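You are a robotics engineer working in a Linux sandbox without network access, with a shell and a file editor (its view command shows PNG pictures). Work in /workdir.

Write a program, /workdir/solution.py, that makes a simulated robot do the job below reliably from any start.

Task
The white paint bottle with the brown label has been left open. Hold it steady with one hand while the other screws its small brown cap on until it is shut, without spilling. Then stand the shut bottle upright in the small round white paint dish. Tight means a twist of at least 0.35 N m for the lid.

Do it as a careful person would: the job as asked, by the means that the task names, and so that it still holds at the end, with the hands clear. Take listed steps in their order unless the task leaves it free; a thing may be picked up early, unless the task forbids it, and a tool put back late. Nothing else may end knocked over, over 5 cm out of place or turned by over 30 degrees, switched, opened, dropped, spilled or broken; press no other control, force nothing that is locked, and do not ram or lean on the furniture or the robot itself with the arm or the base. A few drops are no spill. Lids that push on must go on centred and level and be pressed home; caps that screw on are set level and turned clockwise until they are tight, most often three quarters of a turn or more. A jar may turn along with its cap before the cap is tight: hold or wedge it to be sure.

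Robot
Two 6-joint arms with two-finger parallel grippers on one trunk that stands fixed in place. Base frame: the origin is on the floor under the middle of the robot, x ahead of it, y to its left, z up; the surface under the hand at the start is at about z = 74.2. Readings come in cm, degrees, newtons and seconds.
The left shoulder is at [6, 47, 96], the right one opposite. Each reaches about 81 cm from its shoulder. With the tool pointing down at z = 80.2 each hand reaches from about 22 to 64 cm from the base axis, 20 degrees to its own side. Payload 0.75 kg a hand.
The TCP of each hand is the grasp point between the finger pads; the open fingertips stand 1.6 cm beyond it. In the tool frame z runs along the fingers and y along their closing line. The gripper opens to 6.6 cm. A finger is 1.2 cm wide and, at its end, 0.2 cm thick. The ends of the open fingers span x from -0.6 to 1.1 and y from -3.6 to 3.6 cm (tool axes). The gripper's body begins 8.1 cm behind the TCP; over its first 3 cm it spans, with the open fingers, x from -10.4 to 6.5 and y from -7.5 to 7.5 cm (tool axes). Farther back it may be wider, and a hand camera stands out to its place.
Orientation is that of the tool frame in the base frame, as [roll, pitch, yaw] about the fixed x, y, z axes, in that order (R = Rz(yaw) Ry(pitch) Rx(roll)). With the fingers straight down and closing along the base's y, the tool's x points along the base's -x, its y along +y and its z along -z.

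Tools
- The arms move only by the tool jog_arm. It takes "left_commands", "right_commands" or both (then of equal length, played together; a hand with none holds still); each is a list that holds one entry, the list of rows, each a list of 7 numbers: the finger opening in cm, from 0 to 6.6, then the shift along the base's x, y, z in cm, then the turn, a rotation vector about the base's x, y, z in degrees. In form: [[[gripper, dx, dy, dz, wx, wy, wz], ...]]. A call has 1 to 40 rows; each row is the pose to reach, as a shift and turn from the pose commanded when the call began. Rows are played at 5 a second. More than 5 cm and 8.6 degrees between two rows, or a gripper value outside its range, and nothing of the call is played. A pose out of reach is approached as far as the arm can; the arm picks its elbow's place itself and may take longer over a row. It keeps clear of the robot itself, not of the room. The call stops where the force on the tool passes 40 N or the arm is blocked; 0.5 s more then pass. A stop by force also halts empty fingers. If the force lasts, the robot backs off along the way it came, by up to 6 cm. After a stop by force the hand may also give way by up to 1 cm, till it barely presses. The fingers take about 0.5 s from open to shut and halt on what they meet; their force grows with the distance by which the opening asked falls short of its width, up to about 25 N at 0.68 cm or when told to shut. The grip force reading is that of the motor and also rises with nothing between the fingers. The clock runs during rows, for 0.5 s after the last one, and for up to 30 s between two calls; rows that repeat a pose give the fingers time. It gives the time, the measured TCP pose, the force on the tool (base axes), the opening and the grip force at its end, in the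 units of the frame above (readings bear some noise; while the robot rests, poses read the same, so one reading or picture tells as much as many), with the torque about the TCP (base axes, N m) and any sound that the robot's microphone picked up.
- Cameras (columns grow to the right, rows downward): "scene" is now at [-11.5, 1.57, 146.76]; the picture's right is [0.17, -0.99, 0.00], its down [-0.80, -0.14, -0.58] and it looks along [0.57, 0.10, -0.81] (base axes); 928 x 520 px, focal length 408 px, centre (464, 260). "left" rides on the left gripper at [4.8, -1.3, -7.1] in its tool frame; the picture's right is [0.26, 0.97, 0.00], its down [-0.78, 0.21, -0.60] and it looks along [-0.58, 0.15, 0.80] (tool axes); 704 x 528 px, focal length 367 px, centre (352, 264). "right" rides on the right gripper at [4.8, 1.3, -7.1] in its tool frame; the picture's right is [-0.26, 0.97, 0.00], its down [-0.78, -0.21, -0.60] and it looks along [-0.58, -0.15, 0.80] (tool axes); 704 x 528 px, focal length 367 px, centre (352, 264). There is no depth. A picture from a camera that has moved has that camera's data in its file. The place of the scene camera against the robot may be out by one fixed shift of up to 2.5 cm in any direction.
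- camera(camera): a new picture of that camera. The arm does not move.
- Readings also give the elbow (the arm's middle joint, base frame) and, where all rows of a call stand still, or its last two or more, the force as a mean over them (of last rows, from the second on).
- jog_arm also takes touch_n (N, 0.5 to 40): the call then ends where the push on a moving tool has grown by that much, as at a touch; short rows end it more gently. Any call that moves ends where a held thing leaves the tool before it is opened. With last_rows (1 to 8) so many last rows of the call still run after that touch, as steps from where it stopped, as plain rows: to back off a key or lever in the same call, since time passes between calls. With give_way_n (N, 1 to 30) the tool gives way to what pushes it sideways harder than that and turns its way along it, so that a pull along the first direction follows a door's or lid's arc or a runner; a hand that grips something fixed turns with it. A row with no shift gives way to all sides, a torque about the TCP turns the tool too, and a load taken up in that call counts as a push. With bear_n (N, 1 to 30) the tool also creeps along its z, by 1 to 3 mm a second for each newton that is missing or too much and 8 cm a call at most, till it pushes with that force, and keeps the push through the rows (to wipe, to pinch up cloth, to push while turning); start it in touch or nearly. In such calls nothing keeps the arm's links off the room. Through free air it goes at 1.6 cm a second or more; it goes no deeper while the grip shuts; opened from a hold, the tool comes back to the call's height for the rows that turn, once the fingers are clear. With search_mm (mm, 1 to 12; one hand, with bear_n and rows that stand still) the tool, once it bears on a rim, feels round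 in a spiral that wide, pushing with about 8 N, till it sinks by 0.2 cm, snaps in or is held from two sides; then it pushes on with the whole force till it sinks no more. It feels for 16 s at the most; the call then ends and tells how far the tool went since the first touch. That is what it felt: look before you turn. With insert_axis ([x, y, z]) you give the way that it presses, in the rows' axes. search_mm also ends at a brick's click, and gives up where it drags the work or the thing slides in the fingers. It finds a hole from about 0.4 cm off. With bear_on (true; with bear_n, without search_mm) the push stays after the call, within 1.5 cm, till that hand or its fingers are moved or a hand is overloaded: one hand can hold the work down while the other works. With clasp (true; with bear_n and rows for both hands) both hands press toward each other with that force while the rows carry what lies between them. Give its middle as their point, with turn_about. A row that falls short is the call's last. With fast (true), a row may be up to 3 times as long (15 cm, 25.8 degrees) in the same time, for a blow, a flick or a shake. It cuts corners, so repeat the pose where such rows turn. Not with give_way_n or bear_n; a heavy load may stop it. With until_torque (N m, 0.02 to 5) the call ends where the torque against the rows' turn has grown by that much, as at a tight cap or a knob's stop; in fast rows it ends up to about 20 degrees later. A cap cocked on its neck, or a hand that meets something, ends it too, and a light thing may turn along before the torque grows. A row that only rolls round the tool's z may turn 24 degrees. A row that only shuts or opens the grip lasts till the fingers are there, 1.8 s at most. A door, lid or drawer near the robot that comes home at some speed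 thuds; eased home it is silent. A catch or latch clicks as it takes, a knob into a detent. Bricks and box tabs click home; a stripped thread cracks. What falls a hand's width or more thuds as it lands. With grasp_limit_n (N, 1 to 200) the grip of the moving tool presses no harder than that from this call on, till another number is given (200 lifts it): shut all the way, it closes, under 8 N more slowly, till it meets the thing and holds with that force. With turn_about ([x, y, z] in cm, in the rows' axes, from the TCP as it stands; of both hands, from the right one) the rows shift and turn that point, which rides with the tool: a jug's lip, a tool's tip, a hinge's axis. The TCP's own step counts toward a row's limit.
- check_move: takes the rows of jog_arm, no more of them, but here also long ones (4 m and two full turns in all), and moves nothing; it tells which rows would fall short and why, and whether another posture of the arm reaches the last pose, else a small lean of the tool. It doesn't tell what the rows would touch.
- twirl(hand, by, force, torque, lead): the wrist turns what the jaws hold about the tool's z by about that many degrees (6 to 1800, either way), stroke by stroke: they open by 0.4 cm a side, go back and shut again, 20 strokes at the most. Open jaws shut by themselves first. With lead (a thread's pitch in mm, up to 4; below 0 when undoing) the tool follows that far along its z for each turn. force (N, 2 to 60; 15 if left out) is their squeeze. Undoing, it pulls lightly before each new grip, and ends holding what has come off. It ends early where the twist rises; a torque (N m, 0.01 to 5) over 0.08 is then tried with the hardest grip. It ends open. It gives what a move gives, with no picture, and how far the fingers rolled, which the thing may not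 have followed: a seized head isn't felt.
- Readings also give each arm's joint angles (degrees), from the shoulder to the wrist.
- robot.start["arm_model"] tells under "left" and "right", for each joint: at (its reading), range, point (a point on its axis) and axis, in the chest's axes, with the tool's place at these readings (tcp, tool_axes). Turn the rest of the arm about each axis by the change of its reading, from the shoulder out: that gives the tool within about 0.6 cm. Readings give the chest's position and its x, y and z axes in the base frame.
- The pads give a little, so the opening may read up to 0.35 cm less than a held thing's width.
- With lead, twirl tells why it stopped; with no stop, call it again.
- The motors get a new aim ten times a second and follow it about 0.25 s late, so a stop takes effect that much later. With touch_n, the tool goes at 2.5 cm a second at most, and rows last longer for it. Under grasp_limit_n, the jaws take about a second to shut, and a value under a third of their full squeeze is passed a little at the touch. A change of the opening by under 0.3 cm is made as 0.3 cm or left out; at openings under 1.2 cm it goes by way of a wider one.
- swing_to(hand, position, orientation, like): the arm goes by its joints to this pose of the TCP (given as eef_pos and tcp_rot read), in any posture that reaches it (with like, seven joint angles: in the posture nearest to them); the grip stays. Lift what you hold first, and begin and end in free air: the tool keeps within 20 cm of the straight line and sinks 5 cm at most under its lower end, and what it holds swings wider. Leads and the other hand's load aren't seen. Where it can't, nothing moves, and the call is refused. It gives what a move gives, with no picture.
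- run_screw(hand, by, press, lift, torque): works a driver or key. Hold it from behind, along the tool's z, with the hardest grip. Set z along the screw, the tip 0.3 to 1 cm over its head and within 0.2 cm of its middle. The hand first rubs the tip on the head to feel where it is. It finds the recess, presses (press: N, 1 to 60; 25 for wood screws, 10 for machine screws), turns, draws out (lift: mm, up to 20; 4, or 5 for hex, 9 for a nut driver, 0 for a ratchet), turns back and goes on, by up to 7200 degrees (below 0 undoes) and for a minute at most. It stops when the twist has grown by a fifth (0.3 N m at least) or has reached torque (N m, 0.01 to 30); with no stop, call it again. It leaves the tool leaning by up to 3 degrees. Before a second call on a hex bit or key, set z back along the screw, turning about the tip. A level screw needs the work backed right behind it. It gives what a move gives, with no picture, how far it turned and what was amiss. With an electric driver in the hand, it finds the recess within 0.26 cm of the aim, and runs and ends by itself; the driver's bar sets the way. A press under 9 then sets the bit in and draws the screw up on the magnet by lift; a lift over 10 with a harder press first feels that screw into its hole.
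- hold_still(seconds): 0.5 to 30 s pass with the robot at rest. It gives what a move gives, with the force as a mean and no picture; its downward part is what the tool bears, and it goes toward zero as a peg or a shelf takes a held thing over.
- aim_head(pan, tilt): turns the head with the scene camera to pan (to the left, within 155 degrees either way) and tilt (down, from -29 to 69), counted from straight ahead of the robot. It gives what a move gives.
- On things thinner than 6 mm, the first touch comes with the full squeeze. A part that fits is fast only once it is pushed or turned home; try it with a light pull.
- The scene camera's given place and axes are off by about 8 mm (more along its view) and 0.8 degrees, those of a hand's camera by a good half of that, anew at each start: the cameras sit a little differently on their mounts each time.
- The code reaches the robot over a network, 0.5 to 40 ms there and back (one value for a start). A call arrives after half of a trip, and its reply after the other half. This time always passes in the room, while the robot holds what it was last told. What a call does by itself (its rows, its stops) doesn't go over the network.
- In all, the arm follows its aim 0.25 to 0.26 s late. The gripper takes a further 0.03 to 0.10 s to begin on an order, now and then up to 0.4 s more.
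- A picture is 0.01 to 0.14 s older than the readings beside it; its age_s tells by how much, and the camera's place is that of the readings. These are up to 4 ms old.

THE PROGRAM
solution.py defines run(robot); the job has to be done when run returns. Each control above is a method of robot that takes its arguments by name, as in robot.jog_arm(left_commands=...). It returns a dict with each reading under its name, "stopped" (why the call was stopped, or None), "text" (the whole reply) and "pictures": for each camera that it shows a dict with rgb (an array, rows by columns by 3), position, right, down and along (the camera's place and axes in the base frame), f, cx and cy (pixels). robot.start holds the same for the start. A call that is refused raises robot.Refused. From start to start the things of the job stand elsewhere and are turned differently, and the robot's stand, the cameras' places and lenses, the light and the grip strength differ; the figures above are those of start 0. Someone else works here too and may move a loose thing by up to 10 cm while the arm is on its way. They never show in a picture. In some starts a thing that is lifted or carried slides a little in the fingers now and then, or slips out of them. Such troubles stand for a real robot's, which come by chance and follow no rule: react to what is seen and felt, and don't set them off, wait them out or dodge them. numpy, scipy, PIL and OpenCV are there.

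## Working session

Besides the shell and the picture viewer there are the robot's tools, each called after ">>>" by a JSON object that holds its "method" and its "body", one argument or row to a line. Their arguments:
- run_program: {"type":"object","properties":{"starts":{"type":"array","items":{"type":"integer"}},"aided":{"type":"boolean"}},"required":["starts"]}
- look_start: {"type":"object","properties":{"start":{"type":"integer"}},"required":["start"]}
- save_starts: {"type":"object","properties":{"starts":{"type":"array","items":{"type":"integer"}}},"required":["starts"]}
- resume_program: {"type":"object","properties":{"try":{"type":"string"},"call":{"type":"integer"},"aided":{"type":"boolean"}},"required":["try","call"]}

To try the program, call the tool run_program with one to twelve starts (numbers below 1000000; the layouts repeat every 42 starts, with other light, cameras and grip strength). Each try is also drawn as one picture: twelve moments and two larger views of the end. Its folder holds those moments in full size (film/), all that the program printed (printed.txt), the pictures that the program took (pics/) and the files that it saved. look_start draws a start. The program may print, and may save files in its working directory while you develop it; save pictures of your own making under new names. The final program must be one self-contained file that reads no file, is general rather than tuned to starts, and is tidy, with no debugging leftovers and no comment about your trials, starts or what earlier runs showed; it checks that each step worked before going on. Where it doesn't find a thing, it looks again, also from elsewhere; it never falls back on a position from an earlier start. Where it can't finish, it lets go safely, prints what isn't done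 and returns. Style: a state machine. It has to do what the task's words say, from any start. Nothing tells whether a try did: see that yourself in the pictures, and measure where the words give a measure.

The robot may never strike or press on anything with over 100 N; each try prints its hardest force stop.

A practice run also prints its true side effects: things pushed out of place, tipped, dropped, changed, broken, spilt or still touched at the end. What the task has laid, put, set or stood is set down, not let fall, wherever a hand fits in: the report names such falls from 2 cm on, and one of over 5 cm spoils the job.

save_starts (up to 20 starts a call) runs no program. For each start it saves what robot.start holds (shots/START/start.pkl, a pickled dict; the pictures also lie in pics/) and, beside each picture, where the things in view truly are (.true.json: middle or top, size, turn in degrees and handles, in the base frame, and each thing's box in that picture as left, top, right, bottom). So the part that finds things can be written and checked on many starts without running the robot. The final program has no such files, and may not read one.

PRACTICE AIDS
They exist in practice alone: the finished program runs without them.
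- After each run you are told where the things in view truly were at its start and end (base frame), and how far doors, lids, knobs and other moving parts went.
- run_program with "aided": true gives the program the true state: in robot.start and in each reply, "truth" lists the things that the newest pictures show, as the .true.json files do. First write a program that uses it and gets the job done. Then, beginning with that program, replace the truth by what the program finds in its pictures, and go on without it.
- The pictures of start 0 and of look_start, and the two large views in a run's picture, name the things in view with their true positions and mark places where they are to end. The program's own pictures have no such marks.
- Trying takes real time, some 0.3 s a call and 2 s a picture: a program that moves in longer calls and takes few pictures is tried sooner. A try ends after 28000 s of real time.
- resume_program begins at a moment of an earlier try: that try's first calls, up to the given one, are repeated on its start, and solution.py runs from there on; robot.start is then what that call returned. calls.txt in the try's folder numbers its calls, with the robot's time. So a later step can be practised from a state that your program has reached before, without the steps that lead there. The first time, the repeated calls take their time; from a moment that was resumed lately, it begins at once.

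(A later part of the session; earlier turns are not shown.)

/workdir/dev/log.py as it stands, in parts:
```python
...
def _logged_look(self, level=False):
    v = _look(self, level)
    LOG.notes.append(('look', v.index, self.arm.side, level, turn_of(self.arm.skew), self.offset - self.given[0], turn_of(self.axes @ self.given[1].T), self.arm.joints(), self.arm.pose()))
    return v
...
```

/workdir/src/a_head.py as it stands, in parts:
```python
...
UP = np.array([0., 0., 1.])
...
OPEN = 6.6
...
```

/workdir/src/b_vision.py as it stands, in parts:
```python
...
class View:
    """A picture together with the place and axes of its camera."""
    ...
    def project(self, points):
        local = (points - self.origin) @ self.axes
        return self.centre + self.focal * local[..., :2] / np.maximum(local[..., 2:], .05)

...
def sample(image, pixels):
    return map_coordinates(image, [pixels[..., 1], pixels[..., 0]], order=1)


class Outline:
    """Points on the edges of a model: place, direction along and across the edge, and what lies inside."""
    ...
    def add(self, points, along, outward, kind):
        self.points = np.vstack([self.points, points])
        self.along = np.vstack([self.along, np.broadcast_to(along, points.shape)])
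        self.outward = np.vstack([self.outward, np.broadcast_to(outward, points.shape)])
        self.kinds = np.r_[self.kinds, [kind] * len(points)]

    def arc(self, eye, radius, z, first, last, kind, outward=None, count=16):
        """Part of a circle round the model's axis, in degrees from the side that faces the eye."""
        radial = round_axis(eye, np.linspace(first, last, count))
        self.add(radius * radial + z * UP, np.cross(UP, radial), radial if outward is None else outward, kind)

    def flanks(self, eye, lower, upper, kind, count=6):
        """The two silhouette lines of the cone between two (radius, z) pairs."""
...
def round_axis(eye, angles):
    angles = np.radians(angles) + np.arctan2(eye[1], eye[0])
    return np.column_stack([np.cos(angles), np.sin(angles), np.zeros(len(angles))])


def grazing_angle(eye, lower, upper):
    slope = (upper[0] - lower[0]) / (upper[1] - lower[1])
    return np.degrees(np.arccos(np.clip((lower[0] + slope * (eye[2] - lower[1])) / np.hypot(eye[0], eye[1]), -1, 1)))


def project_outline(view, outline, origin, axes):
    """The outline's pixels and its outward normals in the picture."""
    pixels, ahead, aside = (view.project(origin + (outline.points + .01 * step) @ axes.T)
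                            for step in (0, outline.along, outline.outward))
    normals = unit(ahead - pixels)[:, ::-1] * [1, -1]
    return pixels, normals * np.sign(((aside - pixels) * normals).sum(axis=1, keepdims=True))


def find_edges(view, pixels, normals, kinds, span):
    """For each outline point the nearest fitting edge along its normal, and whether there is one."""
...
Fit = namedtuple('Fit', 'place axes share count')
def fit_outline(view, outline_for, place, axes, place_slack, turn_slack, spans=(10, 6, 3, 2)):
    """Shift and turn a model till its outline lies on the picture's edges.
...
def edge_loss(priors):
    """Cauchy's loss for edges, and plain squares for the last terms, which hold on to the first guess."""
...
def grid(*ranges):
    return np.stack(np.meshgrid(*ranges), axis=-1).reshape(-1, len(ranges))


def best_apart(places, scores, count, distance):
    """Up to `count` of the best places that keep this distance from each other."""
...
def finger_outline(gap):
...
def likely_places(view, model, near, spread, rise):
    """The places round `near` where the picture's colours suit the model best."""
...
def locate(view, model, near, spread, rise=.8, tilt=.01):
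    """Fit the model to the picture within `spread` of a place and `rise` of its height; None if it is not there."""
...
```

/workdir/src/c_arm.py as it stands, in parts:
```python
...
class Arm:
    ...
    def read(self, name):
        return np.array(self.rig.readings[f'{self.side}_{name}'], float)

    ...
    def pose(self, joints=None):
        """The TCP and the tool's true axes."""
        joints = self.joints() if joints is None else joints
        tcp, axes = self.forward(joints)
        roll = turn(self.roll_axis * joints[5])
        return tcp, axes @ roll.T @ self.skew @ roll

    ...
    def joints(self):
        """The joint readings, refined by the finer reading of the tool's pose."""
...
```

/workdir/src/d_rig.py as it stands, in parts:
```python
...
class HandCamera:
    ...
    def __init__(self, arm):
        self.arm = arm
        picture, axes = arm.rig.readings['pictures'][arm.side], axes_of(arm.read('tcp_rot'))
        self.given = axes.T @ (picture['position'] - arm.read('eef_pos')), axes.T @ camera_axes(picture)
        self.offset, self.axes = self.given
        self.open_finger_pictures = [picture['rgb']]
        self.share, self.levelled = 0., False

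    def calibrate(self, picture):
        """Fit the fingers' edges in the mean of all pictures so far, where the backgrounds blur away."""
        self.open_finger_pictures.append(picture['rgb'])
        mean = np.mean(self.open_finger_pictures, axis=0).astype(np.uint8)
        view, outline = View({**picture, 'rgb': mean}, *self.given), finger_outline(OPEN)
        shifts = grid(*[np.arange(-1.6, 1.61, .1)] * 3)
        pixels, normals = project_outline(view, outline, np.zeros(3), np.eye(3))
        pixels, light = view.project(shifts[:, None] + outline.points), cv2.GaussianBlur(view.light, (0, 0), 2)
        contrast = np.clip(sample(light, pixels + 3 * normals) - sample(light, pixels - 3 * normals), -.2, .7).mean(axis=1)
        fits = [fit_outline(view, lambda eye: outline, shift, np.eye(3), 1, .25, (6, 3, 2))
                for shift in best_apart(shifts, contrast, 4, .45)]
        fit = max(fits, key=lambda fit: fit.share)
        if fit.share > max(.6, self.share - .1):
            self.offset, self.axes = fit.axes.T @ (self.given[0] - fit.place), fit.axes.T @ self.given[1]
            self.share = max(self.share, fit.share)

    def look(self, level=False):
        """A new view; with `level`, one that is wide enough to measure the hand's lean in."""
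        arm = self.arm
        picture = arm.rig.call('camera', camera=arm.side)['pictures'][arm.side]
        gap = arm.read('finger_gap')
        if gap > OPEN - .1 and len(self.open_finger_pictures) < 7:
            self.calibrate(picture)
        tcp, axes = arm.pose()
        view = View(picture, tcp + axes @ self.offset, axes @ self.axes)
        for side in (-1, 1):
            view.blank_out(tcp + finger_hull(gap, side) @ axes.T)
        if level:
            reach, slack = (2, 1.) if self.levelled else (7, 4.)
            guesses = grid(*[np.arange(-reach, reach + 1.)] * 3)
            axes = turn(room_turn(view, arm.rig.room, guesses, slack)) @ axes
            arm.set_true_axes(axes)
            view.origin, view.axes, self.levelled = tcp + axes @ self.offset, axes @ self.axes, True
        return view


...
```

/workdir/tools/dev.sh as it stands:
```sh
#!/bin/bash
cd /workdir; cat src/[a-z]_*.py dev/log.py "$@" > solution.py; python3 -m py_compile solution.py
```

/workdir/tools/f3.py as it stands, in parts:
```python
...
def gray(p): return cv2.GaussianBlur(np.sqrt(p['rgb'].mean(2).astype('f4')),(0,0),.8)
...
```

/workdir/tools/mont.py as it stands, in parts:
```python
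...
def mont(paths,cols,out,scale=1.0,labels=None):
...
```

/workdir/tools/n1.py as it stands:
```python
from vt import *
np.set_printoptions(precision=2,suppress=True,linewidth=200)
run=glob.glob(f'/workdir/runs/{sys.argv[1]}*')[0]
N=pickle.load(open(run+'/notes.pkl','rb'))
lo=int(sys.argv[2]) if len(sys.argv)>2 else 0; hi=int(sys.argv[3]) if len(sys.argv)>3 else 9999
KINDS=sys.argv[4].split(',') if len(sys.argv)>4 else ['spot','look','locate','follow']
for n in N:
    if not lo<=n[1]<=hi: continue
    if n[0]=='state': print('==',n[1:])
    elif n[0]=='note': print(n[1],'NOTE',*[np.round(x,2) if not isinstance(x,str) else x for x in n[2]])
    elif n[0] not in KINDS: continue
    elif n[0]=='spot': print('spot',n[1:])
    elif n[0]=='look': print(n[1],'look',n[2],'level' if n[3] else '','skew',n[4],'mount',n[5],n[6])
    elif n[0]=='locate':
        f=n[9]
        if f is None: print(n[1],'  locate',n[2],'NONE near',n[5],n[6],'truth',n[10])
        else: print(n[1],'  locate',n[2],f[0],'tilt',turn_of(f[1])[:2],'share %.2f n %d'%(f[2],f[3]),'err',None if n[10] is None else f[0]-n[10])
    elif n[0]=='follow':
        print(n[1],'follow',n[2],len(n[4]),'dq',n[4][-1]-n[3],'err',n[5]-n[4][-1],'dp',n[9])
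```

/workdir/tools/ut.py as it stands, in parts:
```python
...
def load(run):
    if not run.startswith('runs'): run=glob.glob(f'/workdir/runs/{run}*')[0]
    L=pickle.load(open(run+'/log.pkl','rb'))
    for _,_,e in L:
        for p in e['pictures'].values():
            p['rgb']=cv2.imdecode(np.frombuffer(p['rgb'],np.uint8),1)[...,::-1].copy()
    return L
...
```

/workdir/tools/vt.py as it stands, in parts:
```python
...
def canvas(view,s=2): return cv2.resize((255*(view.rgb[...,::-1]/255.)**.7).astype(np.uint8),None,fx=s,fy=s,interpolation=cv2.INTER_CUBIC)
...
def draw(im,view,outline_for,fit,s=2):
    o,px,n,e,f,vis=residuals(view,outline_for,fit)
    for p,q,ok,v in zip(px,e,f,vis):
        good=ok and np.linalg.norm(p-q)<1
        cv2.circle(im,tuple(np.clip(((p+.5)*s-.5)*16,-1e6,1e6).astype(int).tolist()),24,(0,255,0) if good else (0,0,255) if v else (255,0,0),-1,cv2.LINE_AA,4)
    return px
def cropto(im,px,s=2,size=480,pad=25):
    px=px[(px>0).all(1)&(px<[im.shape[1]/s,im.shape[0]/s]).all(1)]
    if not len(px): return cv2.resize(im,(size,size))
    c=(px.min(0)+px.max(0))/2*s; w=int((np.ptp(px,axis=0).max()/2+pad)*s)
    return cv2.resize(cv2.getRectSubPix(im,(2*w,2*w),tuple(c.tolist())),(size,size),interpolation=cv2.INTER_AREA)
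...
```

```bash
cd /workdir && python3 - <<'EOF'
s=open('src/d_rig.py').read()
i=s.index("    def calibrate("); j=s.index("    def look(self")
s=s[:i]+'''    def calibrate(self, picture):
        """Fit the fingers' edges in this picture and in the mean of all so far, where the backgrounds blur away."""
        self.open_finger_pictures.append(picture['rgb'])
        outline, shifts = finger_outline(OPEN), grid(*[np.arange(-1.6, 1.61, .1)] * 3)
        for rgb in (picture['rgb'], np.mean(self.open_finger_pictures, axis=0).astype(np.uint8)):
            view = View({**picture, 'rgb': rgb}, *self.given)
            normals = project_outline(view, outline, np.zeros(3), np.eye(3))[1]
            pixels, light = view.project(shifts[:, None] + outline.points), cv2.GaussianBlur(view.light, (0, 0), 2)
            contrast = np.clip(sample(light, pixels + 3 * normals) - sample(light, pixels - 3 * normals), -.2, .7)
            for shift in best_apart(shifts, contrast.mean(axis=1), 4, .45):
                fit = fit_outline(view, lambda eye: outline, shift, np.eye(3), 1, .25, (6, 3, 2))
                merit = fit.share - .05 * fit.place @ fit.place
                if merit > self.merit:
                    self.offset, self.axes = fit.axes.T @ (self.given[0] - fit.place), fit.axes.T @ self.given[1]
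                    self.merit = merit

'''+s[j:]
s=s.replace("self.share, self.levelled = 0., False","self.merit, self.levelled = .62, False")
s=s.replace("if gap > OPEN - .1 and len(self.open_finger_pictures) < 7:","if gap > OPEN - .1 and self.merit < .93 and len(self.open_finger_pictures) < 7:")
open('src/d_rig.py','w').write(s)
s=open('dev/log.py').read()
s=s.replace("self.arm.joints(), self.arm.pose()))","self.arm.joints(), self.arm.pose(), self.merit))")
open('dev/log.py','w').write(s)
s=open('tools/n1.py').read()
s=s.replace("'mount',n[5],n[6])","'mount',n[5],n[6],np.round(n[9:],2))")
open('tools/n1.py','w').write(s)
EOF
tools/dev.sh
```

```text
(no output)
```

>>> {"method": "run_program", "body": {
  "starts": [7,0,10,29],
  "aided": true
}}

```text
start 7: the program ran to its end; ended at 32 s after 18 calls; force stops 0; side effects: none; picture: runs/019_start7/film.png
truly, at the start (base frame, cm): sepia wash bottle middle [57.1, -0.5, 82.6], turned 149.0 degrees; paint dish middle [28.1, -14.4, 75.4], turned -162.0 degrees; flatbed scanner scan button middle [40.4, -26.3, 83.5], slid to -0.0 (shut 0.0, open 0.2); lid middle [54.4, 9.2, 75.0], turned -45.0 degrees; scanner lid middle [67.8, -28.2, 85.0], turned to -0.0 degrees (shut 0.0, open 80.0)
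truly, at the end (base frame, cm): sepia wash bottle middle [57.1, -0.5, 82.6], turned 149.0 degrees; paint dish middle [28.1, -14.4, 75.4], turned -162.0 degrees; flatbed scanner scan button middle [40.4, -26.3, 83.5], slid to -0.0 (shut 0.0, open 0.2); scanner lid middle [67.8, -28.2, 85.0], turned to -0.0 degrees (shut 0.0, open 80.0)
truly, parts that move: flatbed scanner scan button slides from 0 (shut) to 2 (open) mm: -0 at the start, -0 to -0 on the way, -0 at the end; scanner lid turns from 0 (shut) to 80 (open) degrees: -0 at the start, -0 to -0 on the way, -0 at the end
bring_bottle: the left camera does not see the bottle where it was
Not done: the cap is not screwed tight.
Not done: the bottle does not stand in the dish.

start 0: the program ran to its end; ended at 138 s after 53 calls; force stops 0; side effects: none; picture: runs/019_start0/film.png
truly, at the start (base frame, cm): sepia wash bottle middle [48.2, 7.7, 82.6], turned -91.0 degrees; paint dish middle [27.5, -11.2, 75.4], turned -59.0 degrees; flatbed scanner scan button middle [44.0, -22.8, 83.5], slid to -0.0 (shut 0.0, open 0.2); lid middle [58.0, 12.7, 75.0], turned -45.0 degrees; scanner lid middle [71.3, -24.7, 85.0], turned to -0.0 degrees (shut 0.0, open 80.0)
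truly, at the end (base frame, cm): sepia wash bottle middle [38.6, -5.1, 82.6], turned -95.0 degrees; paint dish middle [27.5, -11.2, 75.4], turned -59.0 degrees; lid middle [58.0, 12.5, 75.0], turned -38.0 degrees; flatbed scanner scan button middle [44.0, -22.8, 83.5], slid to -0.0 (shut 0.0, open 0.2); scanner lid middle [71.3, -24.7, 85.0], turned to -0.0 degrees (shut 0.0, open 80.0)
truly, parts that move: flatbed scanner scan button slides from 0 (shut) to 2 (open) mm: -0 at the start, -0 to -0 on the way, -0 at the end; scanner lid turns from 0 (shut) to 80 (open) degrees: -0 at the start, -0 to -0 on the way, -0 at the end
set_cap: the left camera does not see the neck where it was
Not done: the cap is not screwed tight.
Not done: the bottle does not stand in the dish.

start 10: the program ran to its end; ended at 268 s after 146 calls; force stops 0; side effects: none; picture: runs/019_start10/film.png
truly, at the start (base frame, cm): sepia wash bottle middle [49.1, 13.9, 82.6], turned -38.0 degrees; paint dish middle [39.3, -7.2, 75.4], turned -51.0 degrees; flatbed scanner scan button middle [44.0, -22.8, 83.5], slid to -0.0 (shut 0.0, open 0.2); lid middle [58.0, 12.7, 75.0], turned -45.0 degrees
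truly, at the end (base frame, cm): sepia wash bottle middle [39.5, -7.2, 83.0], turned -70.0 degrees; paint dish middle [39.3, -7.2, 75.4], turned -51.0 degrees; flatbed scanner scan button middle [44.0, -22.8, 83.5], slid to -0.0 (shut 0.0, open 0.2); lid middle [39.5, -7.2, 90.9], turned 10.0 degrees
truly, parts that move: flatbed scanner scan button slides from 0 (shut) to 2 (open) mm: -0 at the start, -0 to -0 on the way, -0 at the end; scanner lid turns from 0 (shut) to 80 (open) degrees: -0 at the start, -0 to -0 on the way, -0 at the end

start 29: the program ran to its end; ended at 11 s after 10 calls; force stops 0; side effects: none; picture: runs/019_start29/film.png
truly, at the start (base frame, cm): sepia wash bottle middle [39.9, -25.0, 82.6], turned 20.0 degrees; paint dish middle [26.3, -19.1, 75.4], turned 110.0 degrees; flatbed scanner scan button middle [40.4, -33.4, 83.5], slid to -0.0 (shut 0.0, open 0.2); lid middle [54.4, 2.1, 75.0], turned -45.0 degrees; scanner lid middle [67.8, -35.3, 85.0], turned to -0.0 degrees (shut 0.0, open 80.0)
truly, at the end (base frame, cm): sepia wash bottle middle [39.9, -25.0, 82.6], turned 20.0 degrees; paint dish middle [26.3, -19.1, 75.4], turned 110.0 degrees; flatbed scanner scan button middle [40.4, -33.4, 83.5], slid to -0.0 (shut 0.0, open 0.2)
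truly, parts that move: flatbed scanner scan button slides from 0 (shut) to 2 (open) mm: -0 at the start, -0 to -0 on the way, -0 at the end; scanner lid turns from 0 (shut) to 80 (open) degrees: -0 at the start, -0 to -0 on the way, -0 at the end
bring_bottle: jog_arm was refused: row 1 steps farther than a row can; nothing moved
Not done: the cap is not screwed tight.
Not done: the bottle does not stand in the dish.
```

```bash
cd /workdir/tools; python3 n1.py 019_start7 9 999 locate,look,spot | cut -c1-170; echo; python3 n1.py 019_start0 9 999 locate,look,spot | cut -c1-170; echo; python3 n1.py 019_start29 4 999 locate,look,spot,follow | cut -c1-200
```

```text
9   locate dish [ 26.8  -15.    76.13] tilt [-0. -0.] share 1.00 n 60 err [-1.3  -0.6   1.88]
9   locate bottle [56.16 -2.09 76.4 ] tilt [-0. -0.] share 0.75 n 48 err [-0.94 -1.59  2.2 ]
9   locate cap NONE near [58.22 -2.14 90.  ] 2 truth [54.4  9.2 74.2]
9   locate cap [56.23  7.86 73.74] tilt [-0.  0.] share 0.80 n 64 err [ 1.83 -1.34 -0.46]
== (9, 'bring_bottle', 12.7)
== (9, 'work_spot', 12.7)
spot (9, array([ 44. , -10. ,  74.2]), array([58.22, -2.14, 74.2 ]), np.float64(1.0))
12 look left level skew [ 0.81 -1.08 -1.2 ] mount [0.1  0.02 0.22] [-0.3   0.18  0.28] [0.94]
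12   locate bottle [56.4  -0.06 74.54] tilt [-0. -0.] share 0.79 n 63 err [-0.7   0.44  0.34]
14 look left level skew [ 0.8  -1.2  -1.67] mount [0.1  0.02 0.22] [-0.3   0.18  0.28] [0.94]
14   locate bottle [56.49 -0.08 73.93] tilt [-0.  0.] share 0.67 n 39 err [-0.61  0.42 -0.27]
16 look left level skew [ 0.62 -1.18 -2.06] mount [0.1  0.02 0.22] [-0.3   0.18  0.28] [0.94]
16   locate bottle NONE near [56.49 -0.08 73.93] 2.5 truth [57.1 -0.5 74.2]
== (16, 'let_go', 27.4)

9   locate dish [ 25.89 -11.51  75.15] tilt [-0. -0.] share 1.00 n 60 err [-1.61 -0.31  0.9 ]
9   locate bottle [46.94  6.45 76.11] tilt [-0. -0.] share 0.67 n 43 err [-1.26 -1.25  1.91]
9   locate cap NONE near [48.46  6.64 90.  ] 2 truth [58.  12.7 74.2]
9   locate cap [59.62 11.88 72.97] tilt [-0.  0.] share 0.81 n 30 err [ 1.62 -0.82 -1.23]
== (9, 'bring_bottle', 13.2)
== (9, 'work_spot', 13.2)
spot (9, array([39. , -5.5, 74.2]), array([48.46,  6.64, 74.2 ]), np.float64(1.0))
12 look left level skew [-0.98  0.13  3.  ] mount [-0.1   0.14  0.11] [ 0.23  0.1  -0.32] [0.9]
12   locate bottle [47.52  8.27 74.97] tilt [0. 0.] share 0.84 n 54 err [-0.68  0.57  0.77]
14 look left level skew [1.52 0.01 3.03] mount [-0.1   0.14  0.11] [ 0.15  0.07 -0.33] [0.92]
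14   locate bottle [48.35  8.56 74.37] tilt [0. 0.] share 0.61 n 36 err [0.15 0.86 0.17]
16 look left level skew [2.19 0.11 2.15] mount [-0.1   0.14  0.14] [ 0.23  0.05 -0.33] [1.]
16   locate bottle [48.59  8.69 74.22] tilt [0. 0.] share 0.58 n 30 err [0.39 0.99 0.02]
== (25, 'fetch_cap', 55.0)
29 look left level skew [-0.98 -0.04  3.01] mount [-0.1   0.14  0.14] [ 0.23  0.05 -0.33] [1.]
29   locate cap [57.96 12.82 74.25] tilt [0. 0.] share 0.80 n 64 err [-0.04  0.12  0.05]
31 look left level skew [-0.64  0.05  3.22] mount [-0.1   0.14  0.14] [ 0.23  0.05 -0.33] [1.]
31   locate cap [58.03 13.11 74.36] tilt [-0.  0.] share 0.76 n 61 err [0.03 0.41 0.16]
33 look left  skew [-0.64  0.05  3.22] mount [-0.1   0.14  0.14] [ 0.23  0.05 -0.33] [1.]
33   locate cap [57.99 13.15 74.49] tilt [0. 0.] share 0.71 n 57 err [-0.01  0.45  0.29]
== (36, 'set_cap', 79.5)
38 look left  skew [-0.64  0.05  3.22] mount [-0.1   0.14  0.14] [ 0.23  0.05 -0.33] [1.]
41 look right level skew [-0.14 -2.98  2.42] mount [-0.53 -0.14 -0.18] [ 0.11 -0.23 -0.17] [0.93]
41   locate bottle [38.7  -6.12 74.23] tilt [-0.  0.] share 0.84 n 67 err [ 0.1  -1.02  0.03]
43 look left level skew [-1.14  0.07  2.9 ] mount [-0.1   0.14  0.14] [ 0.23  0.05 -0.33] [1.]
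43   locate neck NONE near [38.7  -6.12 74.2 ] 3 truth [38.6 -5.1 74.2]
== (43, 'let_go', 98.3)

4   locate dish [ 23.57 -20.15  77.61] tilt [-0.  0.] share 1.00 n 60 err [-2.73 -1.05  3.36]
5 follow right 10 dq [ 16.75 -56.29  33.61  -0.1    6.1   -0.14] err [ 3.76  1.79 -1.25 -2.9  -1.4   5.52] dp [0.71 0.39 0.8 ]
6 follow right 2 dq [-3.76 -1.81  1.29  2.9   1.38 -5.52] err [-10.56   0.41  -0.67   3.86  -1.18  -7.48] dp [0.7  0.13 0.63]
7 look right level skew [-1.92 -0.71  3.19] mount [-0.22  0.31  0.05] [-0.14 -0.    0.22] [0.97]
7   locate dish [ 26.74 -20.18  74.46] tilt [ 0. -0.] share 0.85 n 51 err [ 0.44 -1.08  0.21]
8 follow right 10 dq [ -4.83  55.11 -33.5   -5.53  -4.41   3.64] err [  2.7  -54.3   33.32   5.8    3.22  -4.12] dp [-15.2   -8.75  -5.19]
9   locate dish [ 23.51 -20.07  77.66] tilt [-0. -0.] share 1.00 n 60 err [-2.79 -0.97  3.41]
9   locate bottle [ 38.18 -25.07  77.99] tilt [-0. -0.] share 0.69 n 44 err [-1.72 -0.07  3.79]
9   locate cap NONE near [ 40.8 -26.5  90. ] 2 truth [54.4  2.1 74.2]
9   locate cap [55.77  1.61 74.95] tilt [-0.  0.] share 0.80 n 64 err [ 1.37 -0.49  0.75]
== (9, 'bring_bottle', 10.4)
== (9, 'work_spot', 10.4)
spot (9, array([ 37. , -14.5,  74.2]), array([ 40.8, -26.5,  74.2]), np.float64(1.0))
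== (9, 'let_go', 10.4)
```

```bash
cd /workdir/tools && python3 n1.py 019_start10 9 999 locate,spot | cut -c1-130
```

```text
9   locate dish [38.97 -6.58 75.92] tilt [ 0. -0.] share 1.00 n 60 err [-0.33  0.62  1.67]
9   locate bottle [46.98 13.91 76.42] tilt [-0. -0.] share 0.69 n 44 err [-2.12  0.01  2.22]
9   locate cap NONE near [48.84 14.36 90.  ] 2 truth [58.  12.7 74.2]
9   locate cap [58.28 13.28 73.81] tilt [-0.  0.] share 0.81 n 26 err [ 0.28  0.58 -0.39]
== (9, 'bring_bottle', 12.7)
== (9, 'work_spot', 12.7)
spot (9, array([ 32. , -16.5,  74.2]), array([48.84, 14.36, 74.2 ]), np.float64(3.3))
12   locate bottle [48.67 14.58 74.7 ] tilt [ 0. -0.] share 0.80 n 51 err [-0.43  0.68  0.5 ]
14   locate bottle [48.91 14.29 74.06] tilt [0. 0.] share 0.64 n 43 err [-0.19  0.39 -0.14]
16   locate bottle [49.12 14.15 73.98] tilt [0. 0.] share 0.42 n 30 err [ 0.02  0.25 -0.22]
== (26, 'fetch_cap', 62.7)
30   locate cap [58.34 12.86 73.85] tilt [0. 0.] share 0.80 n 64 err [ 0.34  0.16 -0.35]
32   locate cap [57.99 12.92 74.13] tilt [0. 0.] share 0.80 n 64 err [-0.01  0.22 -0.07]
34   locate cap [57.92 12.94 74.23] tilt [0. 0.] share 0.78 n 62 err [-0.08  0.24  0.03]
== (36, 'set_cap', 88.4)
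41   locate bottle [ 31.72 -16.37  75.01] tilt [0. 0.] share 0.82 n 66 err [-0.68  0.13  0.81]
44   locate neck [ 32.37 -16.    74.42] tilt [0. 0.] share 0.84 n 54 err [-0.03  0.5   0.22]
45   locate neck [ 32.39 -16.01  74.39] tilt [0. 0.] share 0.88 n 56 err [-0.01  0.49  0.19]
46   locate bottle [ 31.76 -16.37  75.04] tilt [-0. -0.] share 0.85 n 68 err [-0.64  0.13  0.84]
46 NOTE offset [-0.67 -0.28 19.56] [-0.68 -0.25 19.56] tilt [-0.13 -0.54] 37 46
48   locate neck [ 32.39 -16.01  74.43] tilt [0. 0.] share 0.85 n 46 err [-0.01  0.49  0.23]
49   locate bottle [ 31.76 -16.37  75.03] tilt [-0.  0.] share 0.85 n 68 err [-0.64  0.13  0.83]
49 NOTE offset [-0.02 -0.02 17.86] [-0.02 -0.02 17.86] tilt [-0.47 -0.3 ] 37 43
58   locate neck [ 32.39 -16.02  74.41] tilt [ 0. -0.] share 0.86 n 38 err [-0.01  0.48  0.21]
59   locate bottle [ 31.74 -16.38  75.03] tilt [0. 0.] share 0.84 n 67 err [-0.66  0.12  0.83]
59 NOTE offset [ 0.    0.03 17.23] [ 0.04 -0.03 17.23] tilt [-0.35 -0.7 ] 37 41
63   locate bottle [ 31.75 -16.36  75.03] tilt [-0. -0.] share 0.84 n 67 err [-0.55  0.14  0.83]
63 NOTE offset [-0.02  0.12 16.79] [-0.    0.09 16.79] tilt [ 0.19 -0.43] 39 42
65   locate neck [ 32.32 -15.93  74.52] tilt [0. 0.] share 0.82 n 33 err [-0.08  0.57  0.32]
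66   locate bottle [ 31.75 -16.38  75.03] tilt [0. 0.] share 0.84 n 67 err [-0.65  0.12  0.83]
66 NOTE offset [ 0.03  0.13 17.06] [ 0.02  0.15 17.06] tilt [-0.14 -0.9 ] 32 31
71   locate neck [ 32.39 -16.02  74.41] tilt [ 0. -0.] share 0.89 n 42 err [-0.01  0.48  0.21]
72   locate bottle [ 31.74 -16.39  75.03] tilt [-0.  0.] share 0.84 n 67 err [-0.66  0.11  0.83]
72 NOTE offset [-0.08  0.05 17.36] [-0.03 -0.02 17.36] tilt [-0.09  0.08] 37 40
75   locate bottle [ 31.72 -16.37  75.04] tilt [-0. -0.] share 0.85 n 68 err [-0.58  0.13  0.84]
75 NOTE offset [-0.12  0.11 16.45] [-0.07  0.04 16.45] tilt [0.96 0.9 ] 37 42
78   locate bottle [ 31.57 -16.26  75.08] tilt [0. 0.] share 0.69 n 55 err [-0.63  0.14  0.88]
78 NOTE offset [-0.06  0.05 15.96] [ 0.08 -0.15 15.96] tilt [-0.63 -0.14] 39 42
81   locate bottle [ 31.42 -16.01  75.04] tilt [0. 0.] share 0.85 n 68 err [-0.58  0.09  0.84]
81   locate cap [ 31.99 -15.35  90.55] tilt [-0.  0.] share 0.88 n 70 err [-0.01  0.75  0.55]
== (83, 'hold_bottle', 149.8)
87   locate bottle [ 32.07 -15.37  74.75] tilt [ 0. -0.] share 0.66 n 42 err [0.07 0.73 0.55]
89   locate bottle [ 32.03 -15.51  74.12] tilt [0. 0.] share 0.70 n 51 err [ 0.03  0.59 -0.08]
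91   locate bottle [ 32.18 -15.78  74.06] tilt [ 0. -0.] share 0.42 n 30 err [ 0.18  0.32 -0.14]
== (93, 'screw_cap', 170.0)
95   locate cap [ 32.07 -15.84  90.86] tilt [0. 0.] share 0.59 n 47 err [-0.13  0.26  0.76]
97   locate cap [ 32.1  -15.57  90.63] tilt [ 0. -0.] share 0.50 n 40 err [-0.1   0.53  0.53]
100   locate cap [ 32.12 -15.51  90.53] tilt [ 0. -0.] share 0.53 n 42 err [0.02 0.59 0.43]
102 NOTE twist 0.12 [-0.02  0.   -0.06]
103 NOTE twist 0.03 [0.02 0.02 0.05]
104 NOTE twist 0.09 [-0.21 -0.08  0.  ]
105 NOTE twist 0.06 [-0.24 -0.03 -0.02]
106 NOTE twist 0.03 [-0.25 -0.06 -0.06]
107 NOTE twist 0.01 [-0.11  0.09  0.08]
108 NOTE twist 0.01 [ 0.03  0.14 -0.02]
112 NOTE twist 0.04 [-0.07 -0.06 -0.08]
113 NOTE twist 0.03 [ 0.03  0.03 -0.05]
114 NOTE twist 0.01 [ 0.05  0.02 -0.05]
115 NOTE twist 0.06 [-0.17 -0.1  -0.06]
116 NOTE twist 0.04 [-0.03  0.01 -0.03]
117 NOTE twist 0.47 [-0.04  0.07 -0.41]
118 NOTE twist 0.95 [-0.06  0.13 -0.82]
== (124, 'stand_in_dish', 220.6)
127   locate dish [39.14 -6.53 74.48] tilt [-0. -0.] share 0.98 n 59 err [-0.16  0.67  0.23]
129   locate cap [ 31.99 -15.6   90.21] tilt [ 0. -0.] share 0.55 n 44 err [-0.01  0.5   0.51]
131   locate cap [ 31.97 -15.56  90.22] tilt [ 0. -0.] share 0.59 n 47 err [-0.03  0.54  0.52]
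136   locate bottle [38.95 -6.02 78.09] tilt [-0.  0.] share 0.86 n 55 err [-0.45  1.08  0.79]
136   locate dish [39.02 -6.35 74.74] tilt [-0.  0.] share 0.82 n 49 err [-0.28  0.85  0.49]
140   locate bottle [38.92 -6.18 77.93] tilt [-0.  0.] share 0.88 n 56 err [-0.48  1.22  0.83]
140   locate dish [39.01 -6.34 74.75] tilt [-0.  0.] share 0.82 n 49 err [-0.29  0.86  0.5 ]
== (144, 'check', 264.6)
145   locate bottle [39.12 -6.33 75.33] tilt [-0.37 -0.25] share 0.78 n 50 err [-0.38  0.87  0.73]
145   locate dish [38.95 -6.28 74.85] tilt [-0. -0.] share 0.80 n 48 err [-0.35  0.92  0.6 ]
```

```bash
cd /workdir/tools && cat > l1.py <<'EOF'
# redo logged locates: l1.py run:index:model ...
from vt import *
np.set_printoptions(precision=2,suppress=True,linewidth=200)
CACHE={}
def get(run):
    if run not in CACHE: CACHE[run]=load(run),pickle.load(open(glob.glob(f'/workdir/runs/{run}')[0]+'/notes.pkl','rb'))
    return CACHE[run]
def logged(run,idx,name):
    L,N=get(run)
    n=[n for n in N if n[0]=='locate' and n[1]==idx and n[2]==name][0]
    p=list(L[idx][2]['pictures'].values())[0]
    v=View(p,n[3],n[4]); v.rgb=p['rgb']; v.clear=np.unpackbits(n[11]).reshape(v.gray.shape).astype(np.float32)
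    return v,n
MODELS={m.name:m for m in globals().values() if isinstance(m,Model)}
if __name__=='__main__':
    ims=[]
    for a in sys.argv[1:]:
        run,idx,name,*alt=a.split(':'); v,n=logged(run,int(idx),name); m=MODELS[alt[0] if alt else name]
        fit=locate(v,m,n[5],n[6],*n[7],**n[8])
        print(a,None if fit is None else (fit.place,fit.share,fit.count),'near',n[5],'cands',likely_places(v,m,n[5],n[6],.8))
        if fit is None: fit=fit_outline(v,m.outline,n[5],np.eye(3),1,.01); print('   direct',fit.place,fit.share,fit.count)
        im=canvas(v,1); im[v.clear<.5]=im[v.clear<.5]*.6+[0,0,60]; draw(im,v,m.outline,fit,1); ims.append(im)
    mont(ims,3 if len(ims)!=4 else 2,'/workdir/view/a.png',.9,labels=sys.argv[1:])
EOF
python3 l1.py 019_start7:16:bottle 019_start0:43:neck 019_start10:91:bottle 019_start10:95:cap 019_start10:100:cap 018_start1:115:cap
python3 - <<'EOF'
from vt import *
L=load('019_start29')
for i in (5,6,8): print(i,L[i][2]['text'][:700].replace('\n',' | '),'\n')
EOF
```

```text
019_start7:16:bottle None near [56.49 -0.08 73.93] cands [array([58.94, -2.58, 73.53]), array([57.44, -1.68, 73.93]), array([56.24,  1.32, 73.93])]
   direct [56.89 -0.28 73.81] 0.14814814814814814 8
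019_start0:43:neck None near [38.7  -6.12 74.2 ] cands [array([41.7 , -9.12, 75.  ]), array([38.7 , -4.77, 75.  ])]
   direct [38.86 -6.09 74.18] 0.175 7
019_start10:91:bottle (array([ 32.17, -15.78,  74.06]), np.float64(0.4027777777777778), 29) near [ 32.03 -15.51  74.12] cands [array([ 31.03, -14.56,  73.72]), array([ 34.48, -18.01,  74.12]), array([ 33.73, -13.51,  74.12])]
019_start10:95:cap (array([ 32.07, -15.84,  90.86]), np.float64(0.625), 50) near [ 32.18 -15.78  90.  ] cands [array([ 32.48, -15.33,  90.4 ]), array([ 32.63, -15.03,  89.2 ]), array([ 32.03, -16.38,  90.8 ])]
019_start10:100:cap (array([ 32.12, -15.51,  90.53]), np.float64(0.525), 42) near [ 32.1  -15.57  90.63] cands [array([ 32.35, -15.17,  90.63]), array([ 31.75, -15.92,  91.43]), array([ 33.1 , -14.57,  89.83])]
018_start1:115:cap (array([43.67, -6.71, 90.07]), np.float64(0.5375), 43) near [43.66 -6.7  90.14] cands [array([44.21, -6.3 , 89.34]), array([43.61, -6.75, 90.54]), array([44.66, -6.15, 90.54])]
5 clock: 7.4 | left_eef_pos: [28.0, 30.4, 105.49] | left_tcp_rot: [179.9, 13.5, 143.1] | left_force: [7.8, -6.9, 4.6] | left_torque: [0.11, 0.34, 0.05] | left_finger_gap: 6.6 | left_grip_force: 0.0 | left_joint angles: [37.1, -24.6, 0.0, 116.2, -0.1, 75.0, 0.2] | left_elbow: [0.3, 51.3, 125.79] | right_eef_pos: [12.26, -39.15, 101.0] | right_tcp_rot: [179.9, 31.0, -128.7] | right_force: [3.7, 5.2, 8.0] | right_torque: [0.21, -0.26, -0.05] | right_finger_gap: 6.6 | right_grip_force: 0.0 | right_joint angles: [57.1, -79.0, 0.0, 148.4, -2.9, 79.8, 5.5] | right_elbow: [-9.4, -70.82, 107.62] | right hand out of reach, approached as far as the arm can: row 9 (row 9: the arm would meet the robot's body; short by 0.6 cm and 1.0 degree 

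6 clock: 8.6 | left_eef_pos: [27.99, 30.41, 105.48] | left_tcp_rot: [179.9, 13.5, 143.1] | left_force: [6.2, -6.4, 3.9] | left_torque: [0.15, 0.34, 0.04] | left_finger_gap: 6.6 | left_grip_force: 0.1 | left_joint angles: [37.1, -24.6, 0.0, 116.3, -0.1, 74.9, 0.2] | left_elbow: [0.3, 51.3, 125.79] | right_eef_pos: [12.25, -39.42, 100.81] | right_tcp_rot: [-179.6, 31.7, -129.2] | right_force: [3.4, 2.2, 7.6] | right_torque: [-0.01, -0.14, -0.07] | right_finger_gap: 6.6 | right_grip_force: 0.0 | right_joint angles: [42.8, -80.4, 0.0, 149.0, 3.9, 80.0, -7.5] | right_elbow: [-15.0, -66.39, 106.9] | right hand out of reach, approached as far as the arm can: row 2 (row 2: the arm would meet the robot's body; short by 0.7 cm and 1.0 d 

8 clock: 10.4 | left_eef_pos: [27.99, 30.43, 105.46] | left_tcp_rot: [179.9, 13.5, 143.1] | left_force: [7.4, -6.8, 3.8] | left_torque: [0.14, 0.28, 0.02] | left_finger_gap: 6.6 | left_grip_force: 0.0 | left_joint angles: [37.1, -24.7, 0.0, 116.3, -0.1, 74.9, 0.2] | left_elbow: [0.3, 51.31, 125.7] | right_eef_pos: [12.81, -39.31, 101.01] | right_tcp_rot: [-179.6, 32.3, -130.9] | right_force: [-7.5, -6.0, -10.5] | right_torque: [-0.33, 0.22, -0.08] | right_finger_gap: 6.6 | right_grip_force: 0.0 | right_joint angles: [40.7, -79.6, 0.0, 148.8, 4.2, 78.8, -8.0] | right_elbow: [-15.59, -65.5, 107.31] | right hand out of reach, approached as far as the arm can: row 1 (row 1: the arm can't take that pose from this posture; short by  
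```

View /workdir/view/a.png

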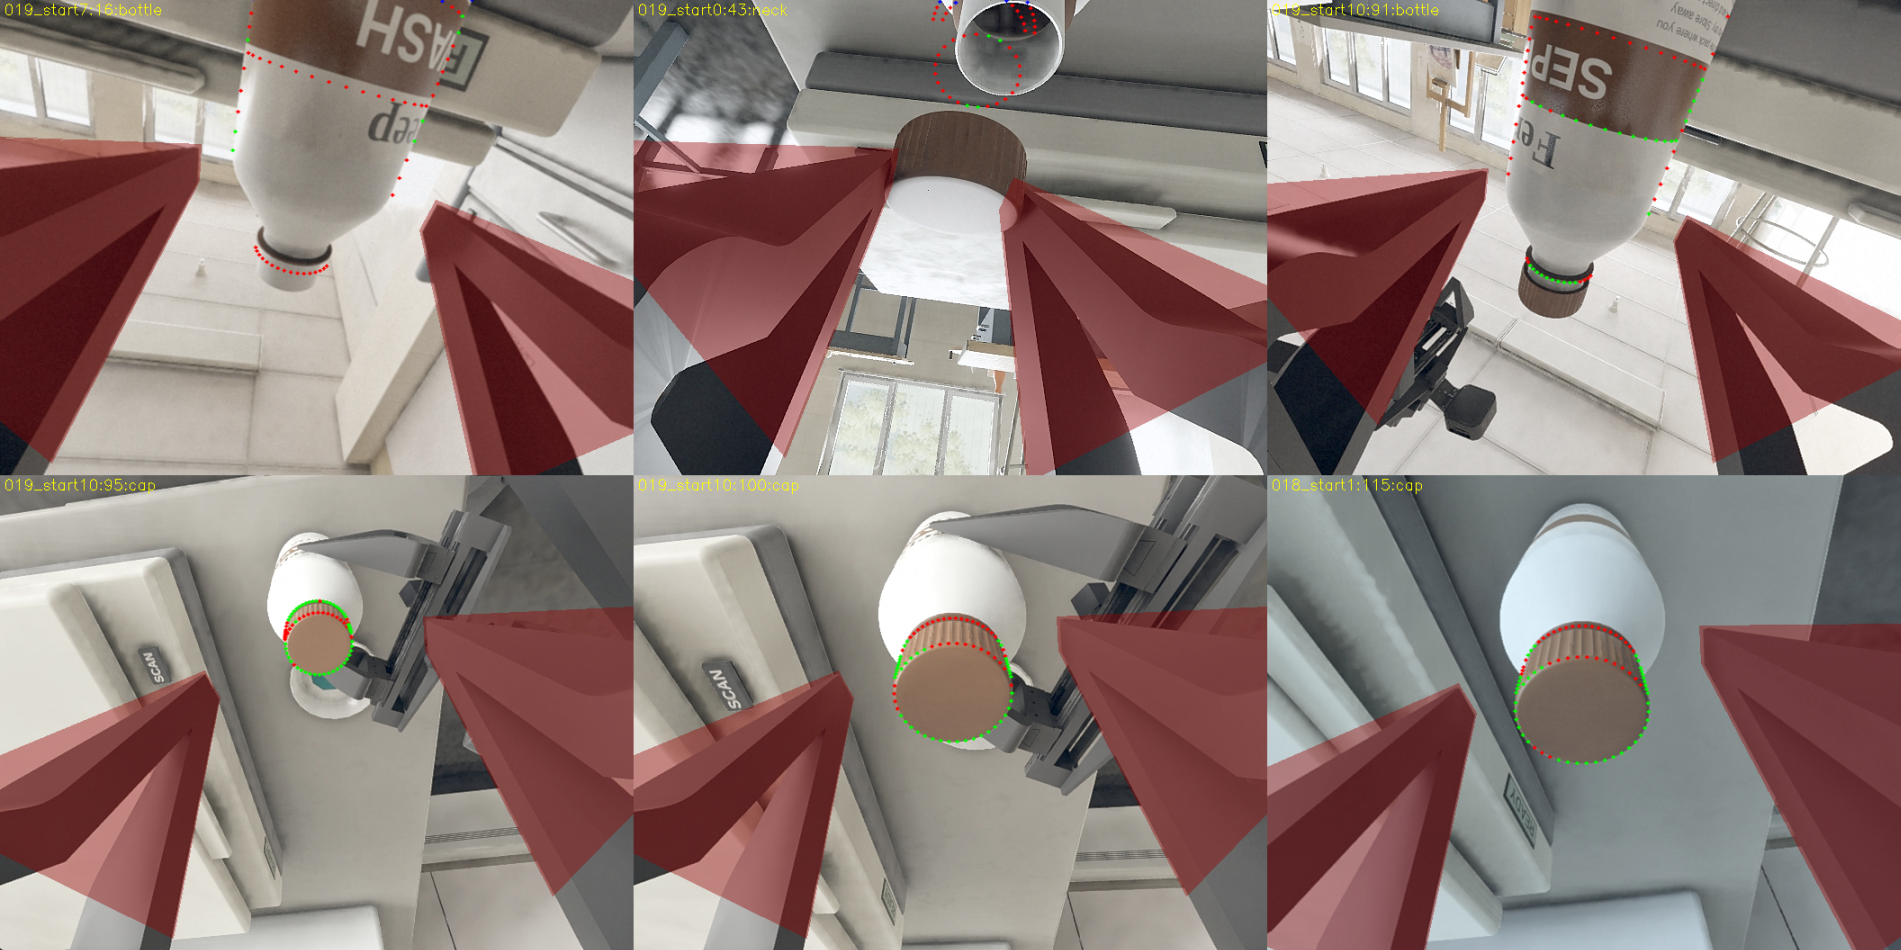

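```bash
cd /workdir/tools && cat > b1.py <<'EOF'
from l1 import *
import scipy.sparse as sp
runs=sys.argv[1:]
names=['rb','rband','b0','b1','rr','r0','r1','rn','rm']
D0=np.array([3.1,3.1,5.75,8.1,1.66,14.98,15.2,1.38,1.3])
def outline(eye,D,name):
    rb,rband,b0,b1,rr,r0,r1,rn,rm=D; o=Outline()
    if name=='bottle':
        front=max(grazing_angle(eye,(3.1,0),(3.1,1))-12,1)
        o.arc(eye,rband,b0,-front,front,'brown',-UP); o.arc(eye,rband,b1,-front,front,'brown',UP)
        o.flanks(eye,(rband,6.1),(rband,7.8),'brown'); o.flanks(eye,(rb,1),(rb,3),'light',5); o.flanks(eye,(rb,10.3),(rb,11.3),'light',5)
        if eye[2]>15.2: o.arc(eye,rr,r0,-70,70,'brown',-UP)
        else: o.arc(eye,rr,r1,-70,70,'dark',UP)
    else:
        o.arc(eye,rr,r0,-80,80,'brown',count=24); o.arc(eye,rn,r1,-70,70,'brown',-round_axis(eye,np.linspace(-70,70,16))); o.arc(eye,rm,16.8,-172,172,'dark',count=24)
    return o
obs=[];groups={}
for run in runs:
    L,N=get(run); seen=set()
    for n in N:
        if n[0]=='locate' and n[2] in('bottle','neck') and n[9] is not None and n[10] is not None and abs(n[10][2]-74.2)<.06:
            cam=list(L[n[1]][2]['pictures'])[0]; key=(cam,n[2],tuple(np.round(n[3]/1.)))
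            if cam=='scene' or key in seen: continue
            seen.add(key); v,_=logged(run,n[1],n[2])
            obs.append(dict(v=v,name=n[2],truth=n[10],place=n[9][0],g=groups.setdefault((run,cam),len(groups)),tag=f'{run}:{n[1]}'))
print(len(obs),'views')
D=D0.copy(); G=np.zeros((len(groups),3))
for span in (6,4,3,2):
    for o in obs:
        o['eye']=o['v'].origin-o['place']; ol=outline(o['eye'],D,o['name'])
        px,o['n']=project_outline(o['v'],ol,o['place'],np.eye(3)); o['e'],o['f'],o['vis']=find_edges(o['v'],px,o['n'],ol.kinds,span)
    def res(x,split=False):
        D=x[:9];G=x[9:9+3*len(groups)].reshape(-1,3);P=x[9+3*len(groups):].reshape(-1,3);r=[];pri=[]
        for o,p in zip(obs,P):
            g=((o['v'].project(p+outline(o['eye'],D,o['name']).points)-o['e'])*o['n']).sum(1)
            r.append(g*o['f']); pri.append((p-o['truth']-G[o['g']])/.3)
        if split: return r
        return np.r_[np.concatenate(r),np.concatenate(pri),G.ravel()/.6,(D-D0)/.5]
    x=np.r_[D,G.ravel(),np.concatenate([o['place'] for o in obs])]
    npri=3*len(obs)+G.size+9
    x=least_squares(res,x,loss=edge_loss(npri),f_scale=span/3,max_nfev=6).x
    D=x[:9];G=x[9:9+G.size].reshape(-1,3)
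    for o,p in zip(obs,x[9+G.size:].reshape(-1,3)): o['place']=p
    print(span,dict(zip(names,np.round(D,3).tolist())))
for o,r in zip(obs,res(x,True)): print(o['tag'],o['name'],'dist %.0f'%np.linalg.norm(o['eye']-7*UP),o['place']-o['truth'],'share %.2f'%(((np.abs(r)<1)&o['f']).sum()/o['vis'].sum()))
EOF
time python3 b1.py 018_start1 019_start7 019_start0 019_start10
```

```text
23 views
6 {'rb': 3.178, 'rband': 3.139, 'b0': 5.551, 'b1': 8.024, 'rr': 1.679, 'r0': 15.051, 'r1': 15.209, 'rn': 1.393, 'rm': 1.269}
4 {'rb': 3.174, 'rband': 3.154, 'b0': 5.549, 'b1': 8.053, 'rr': 1.674, 'r0': 15.057, 'r1': 15.219, 'rn': 1.39, 'rm': 1.264}
3 {'rb': 3.172, 'rband': 3.161, 'b0': 5.562, 'b1': 8.063, 'rr': 1.671, 'r0': 15.061, 'r1': 15.229, 'rn': 1.391, 'rm': 1.26}
2 {'rb': 3.175, 'rband': 3.175, 'b0': 5.556, 'b1': 8.057, 'rr': 1.68, 'r0': 15.052, 'r1': 15.227, 'rn': 1.401, 'rm': 1.265}
018_start1:23 bottle dist 27 [-0.38  0.33  0.4 ] share 0.88
018_start1:25 neck dist 20 [-0.3   0.26  0.37] share 0.86
018_start1:37 neck dist 19 [-0.31  0.26  0.39] share 0.92
018_start1:43 neck dist 18 [-0.3   0.24  0.38] share 1.00
018_start1:59 bottle dist 37 [-0.07 -0.12  0.26] share 0.81
018_start1:61 bottle dist 23 [-0.04  0.08  0.07] share 0.78
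018_start1:63 bottle dist 13 [-0.13  0.18  0.05] share 0.76
019_start7:12 bottle dist 35 [-0.17 -0.   -0.13] share 0.81
019_start7:14 bottle dist 22 [-0.06 -0.07 -0.48] share 0.81
019_start0:12 bottle dist 36 [-0.1   0.08  0.24] share 0.85
019_start0:14 bottle dist 23 [0.41 0.66 0.13] share 0.81
019_start0:16 bottle dist 12 [0.5  0.93 0.06] share 0.65
019_start0:41 bottle dist 28 [ 0.48 -0.59 -0.28] share 0.82
019_start10:12 bottle dist 38 [0.21 0.25 0.03] share 0.81
019_start10:14 bottle dist 23 [ 0.13  0.18 -0.17] share 0.86
019_start10:16 bottle dist 13 [ 0.1   0.19 -0.19] share 0.75
019_start10:41 bottle dist 29 [-0.26  0.59  0.52] share 0.86
019_start10:44 neck dist 19 [-0.05  0.55  0.25] share 0.94
019_start10:48 neck dist 18 [-0.03  0.51  0.22] share 0.96
019_start10:58 neck dist 17 [-0.04  0.5   0.21] share 0.86
019_start10:87 bottle dist 38 [0.39 0.09 0.11] share 0.64
019_start10:89 bottle dist 24 [ 0.25  0.13 -0.09] share 0.90
019_start10:91 bottle dist 14 [ 0.19  0.2  -0.11] share 0.80
real	0m20.519s
user	0m21.787s
sys	0m0.367s
```

```bash
cd /workdir/tools && python3 - <<'EOF'
from l1 import *
ims=[]
for a in ('019_start10:100','019_start10:131','018_start1:78','018_start1:115','019_start10:34','019_start0:33'):
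    run,idx=a.split(':'); v,n=logged(run,int(idx),'cap'); fit=Fit(*n[9])
    im=canvas(v,3); px=draw(im,v,cap_outline,fit,3); ims.append(cropto(im,px,3,600))
    print(a,v.origin-fit.place)
mont(ims,3,'/workdir/view/a.png',1)
EOF
```

```text
019_start10:100 [-3.94 -3.39  9.33]
019_start10:131 [-3.89 -3.39  9.19]
018_start1:78 [-4.21 -2.66  8.27]
018_start1:115 [-4.24 -2.72  8.09]
019_start10:34 [-10.97   5.3    6.22]
019_start0:33 [-8.67  4.12  7.35]
```

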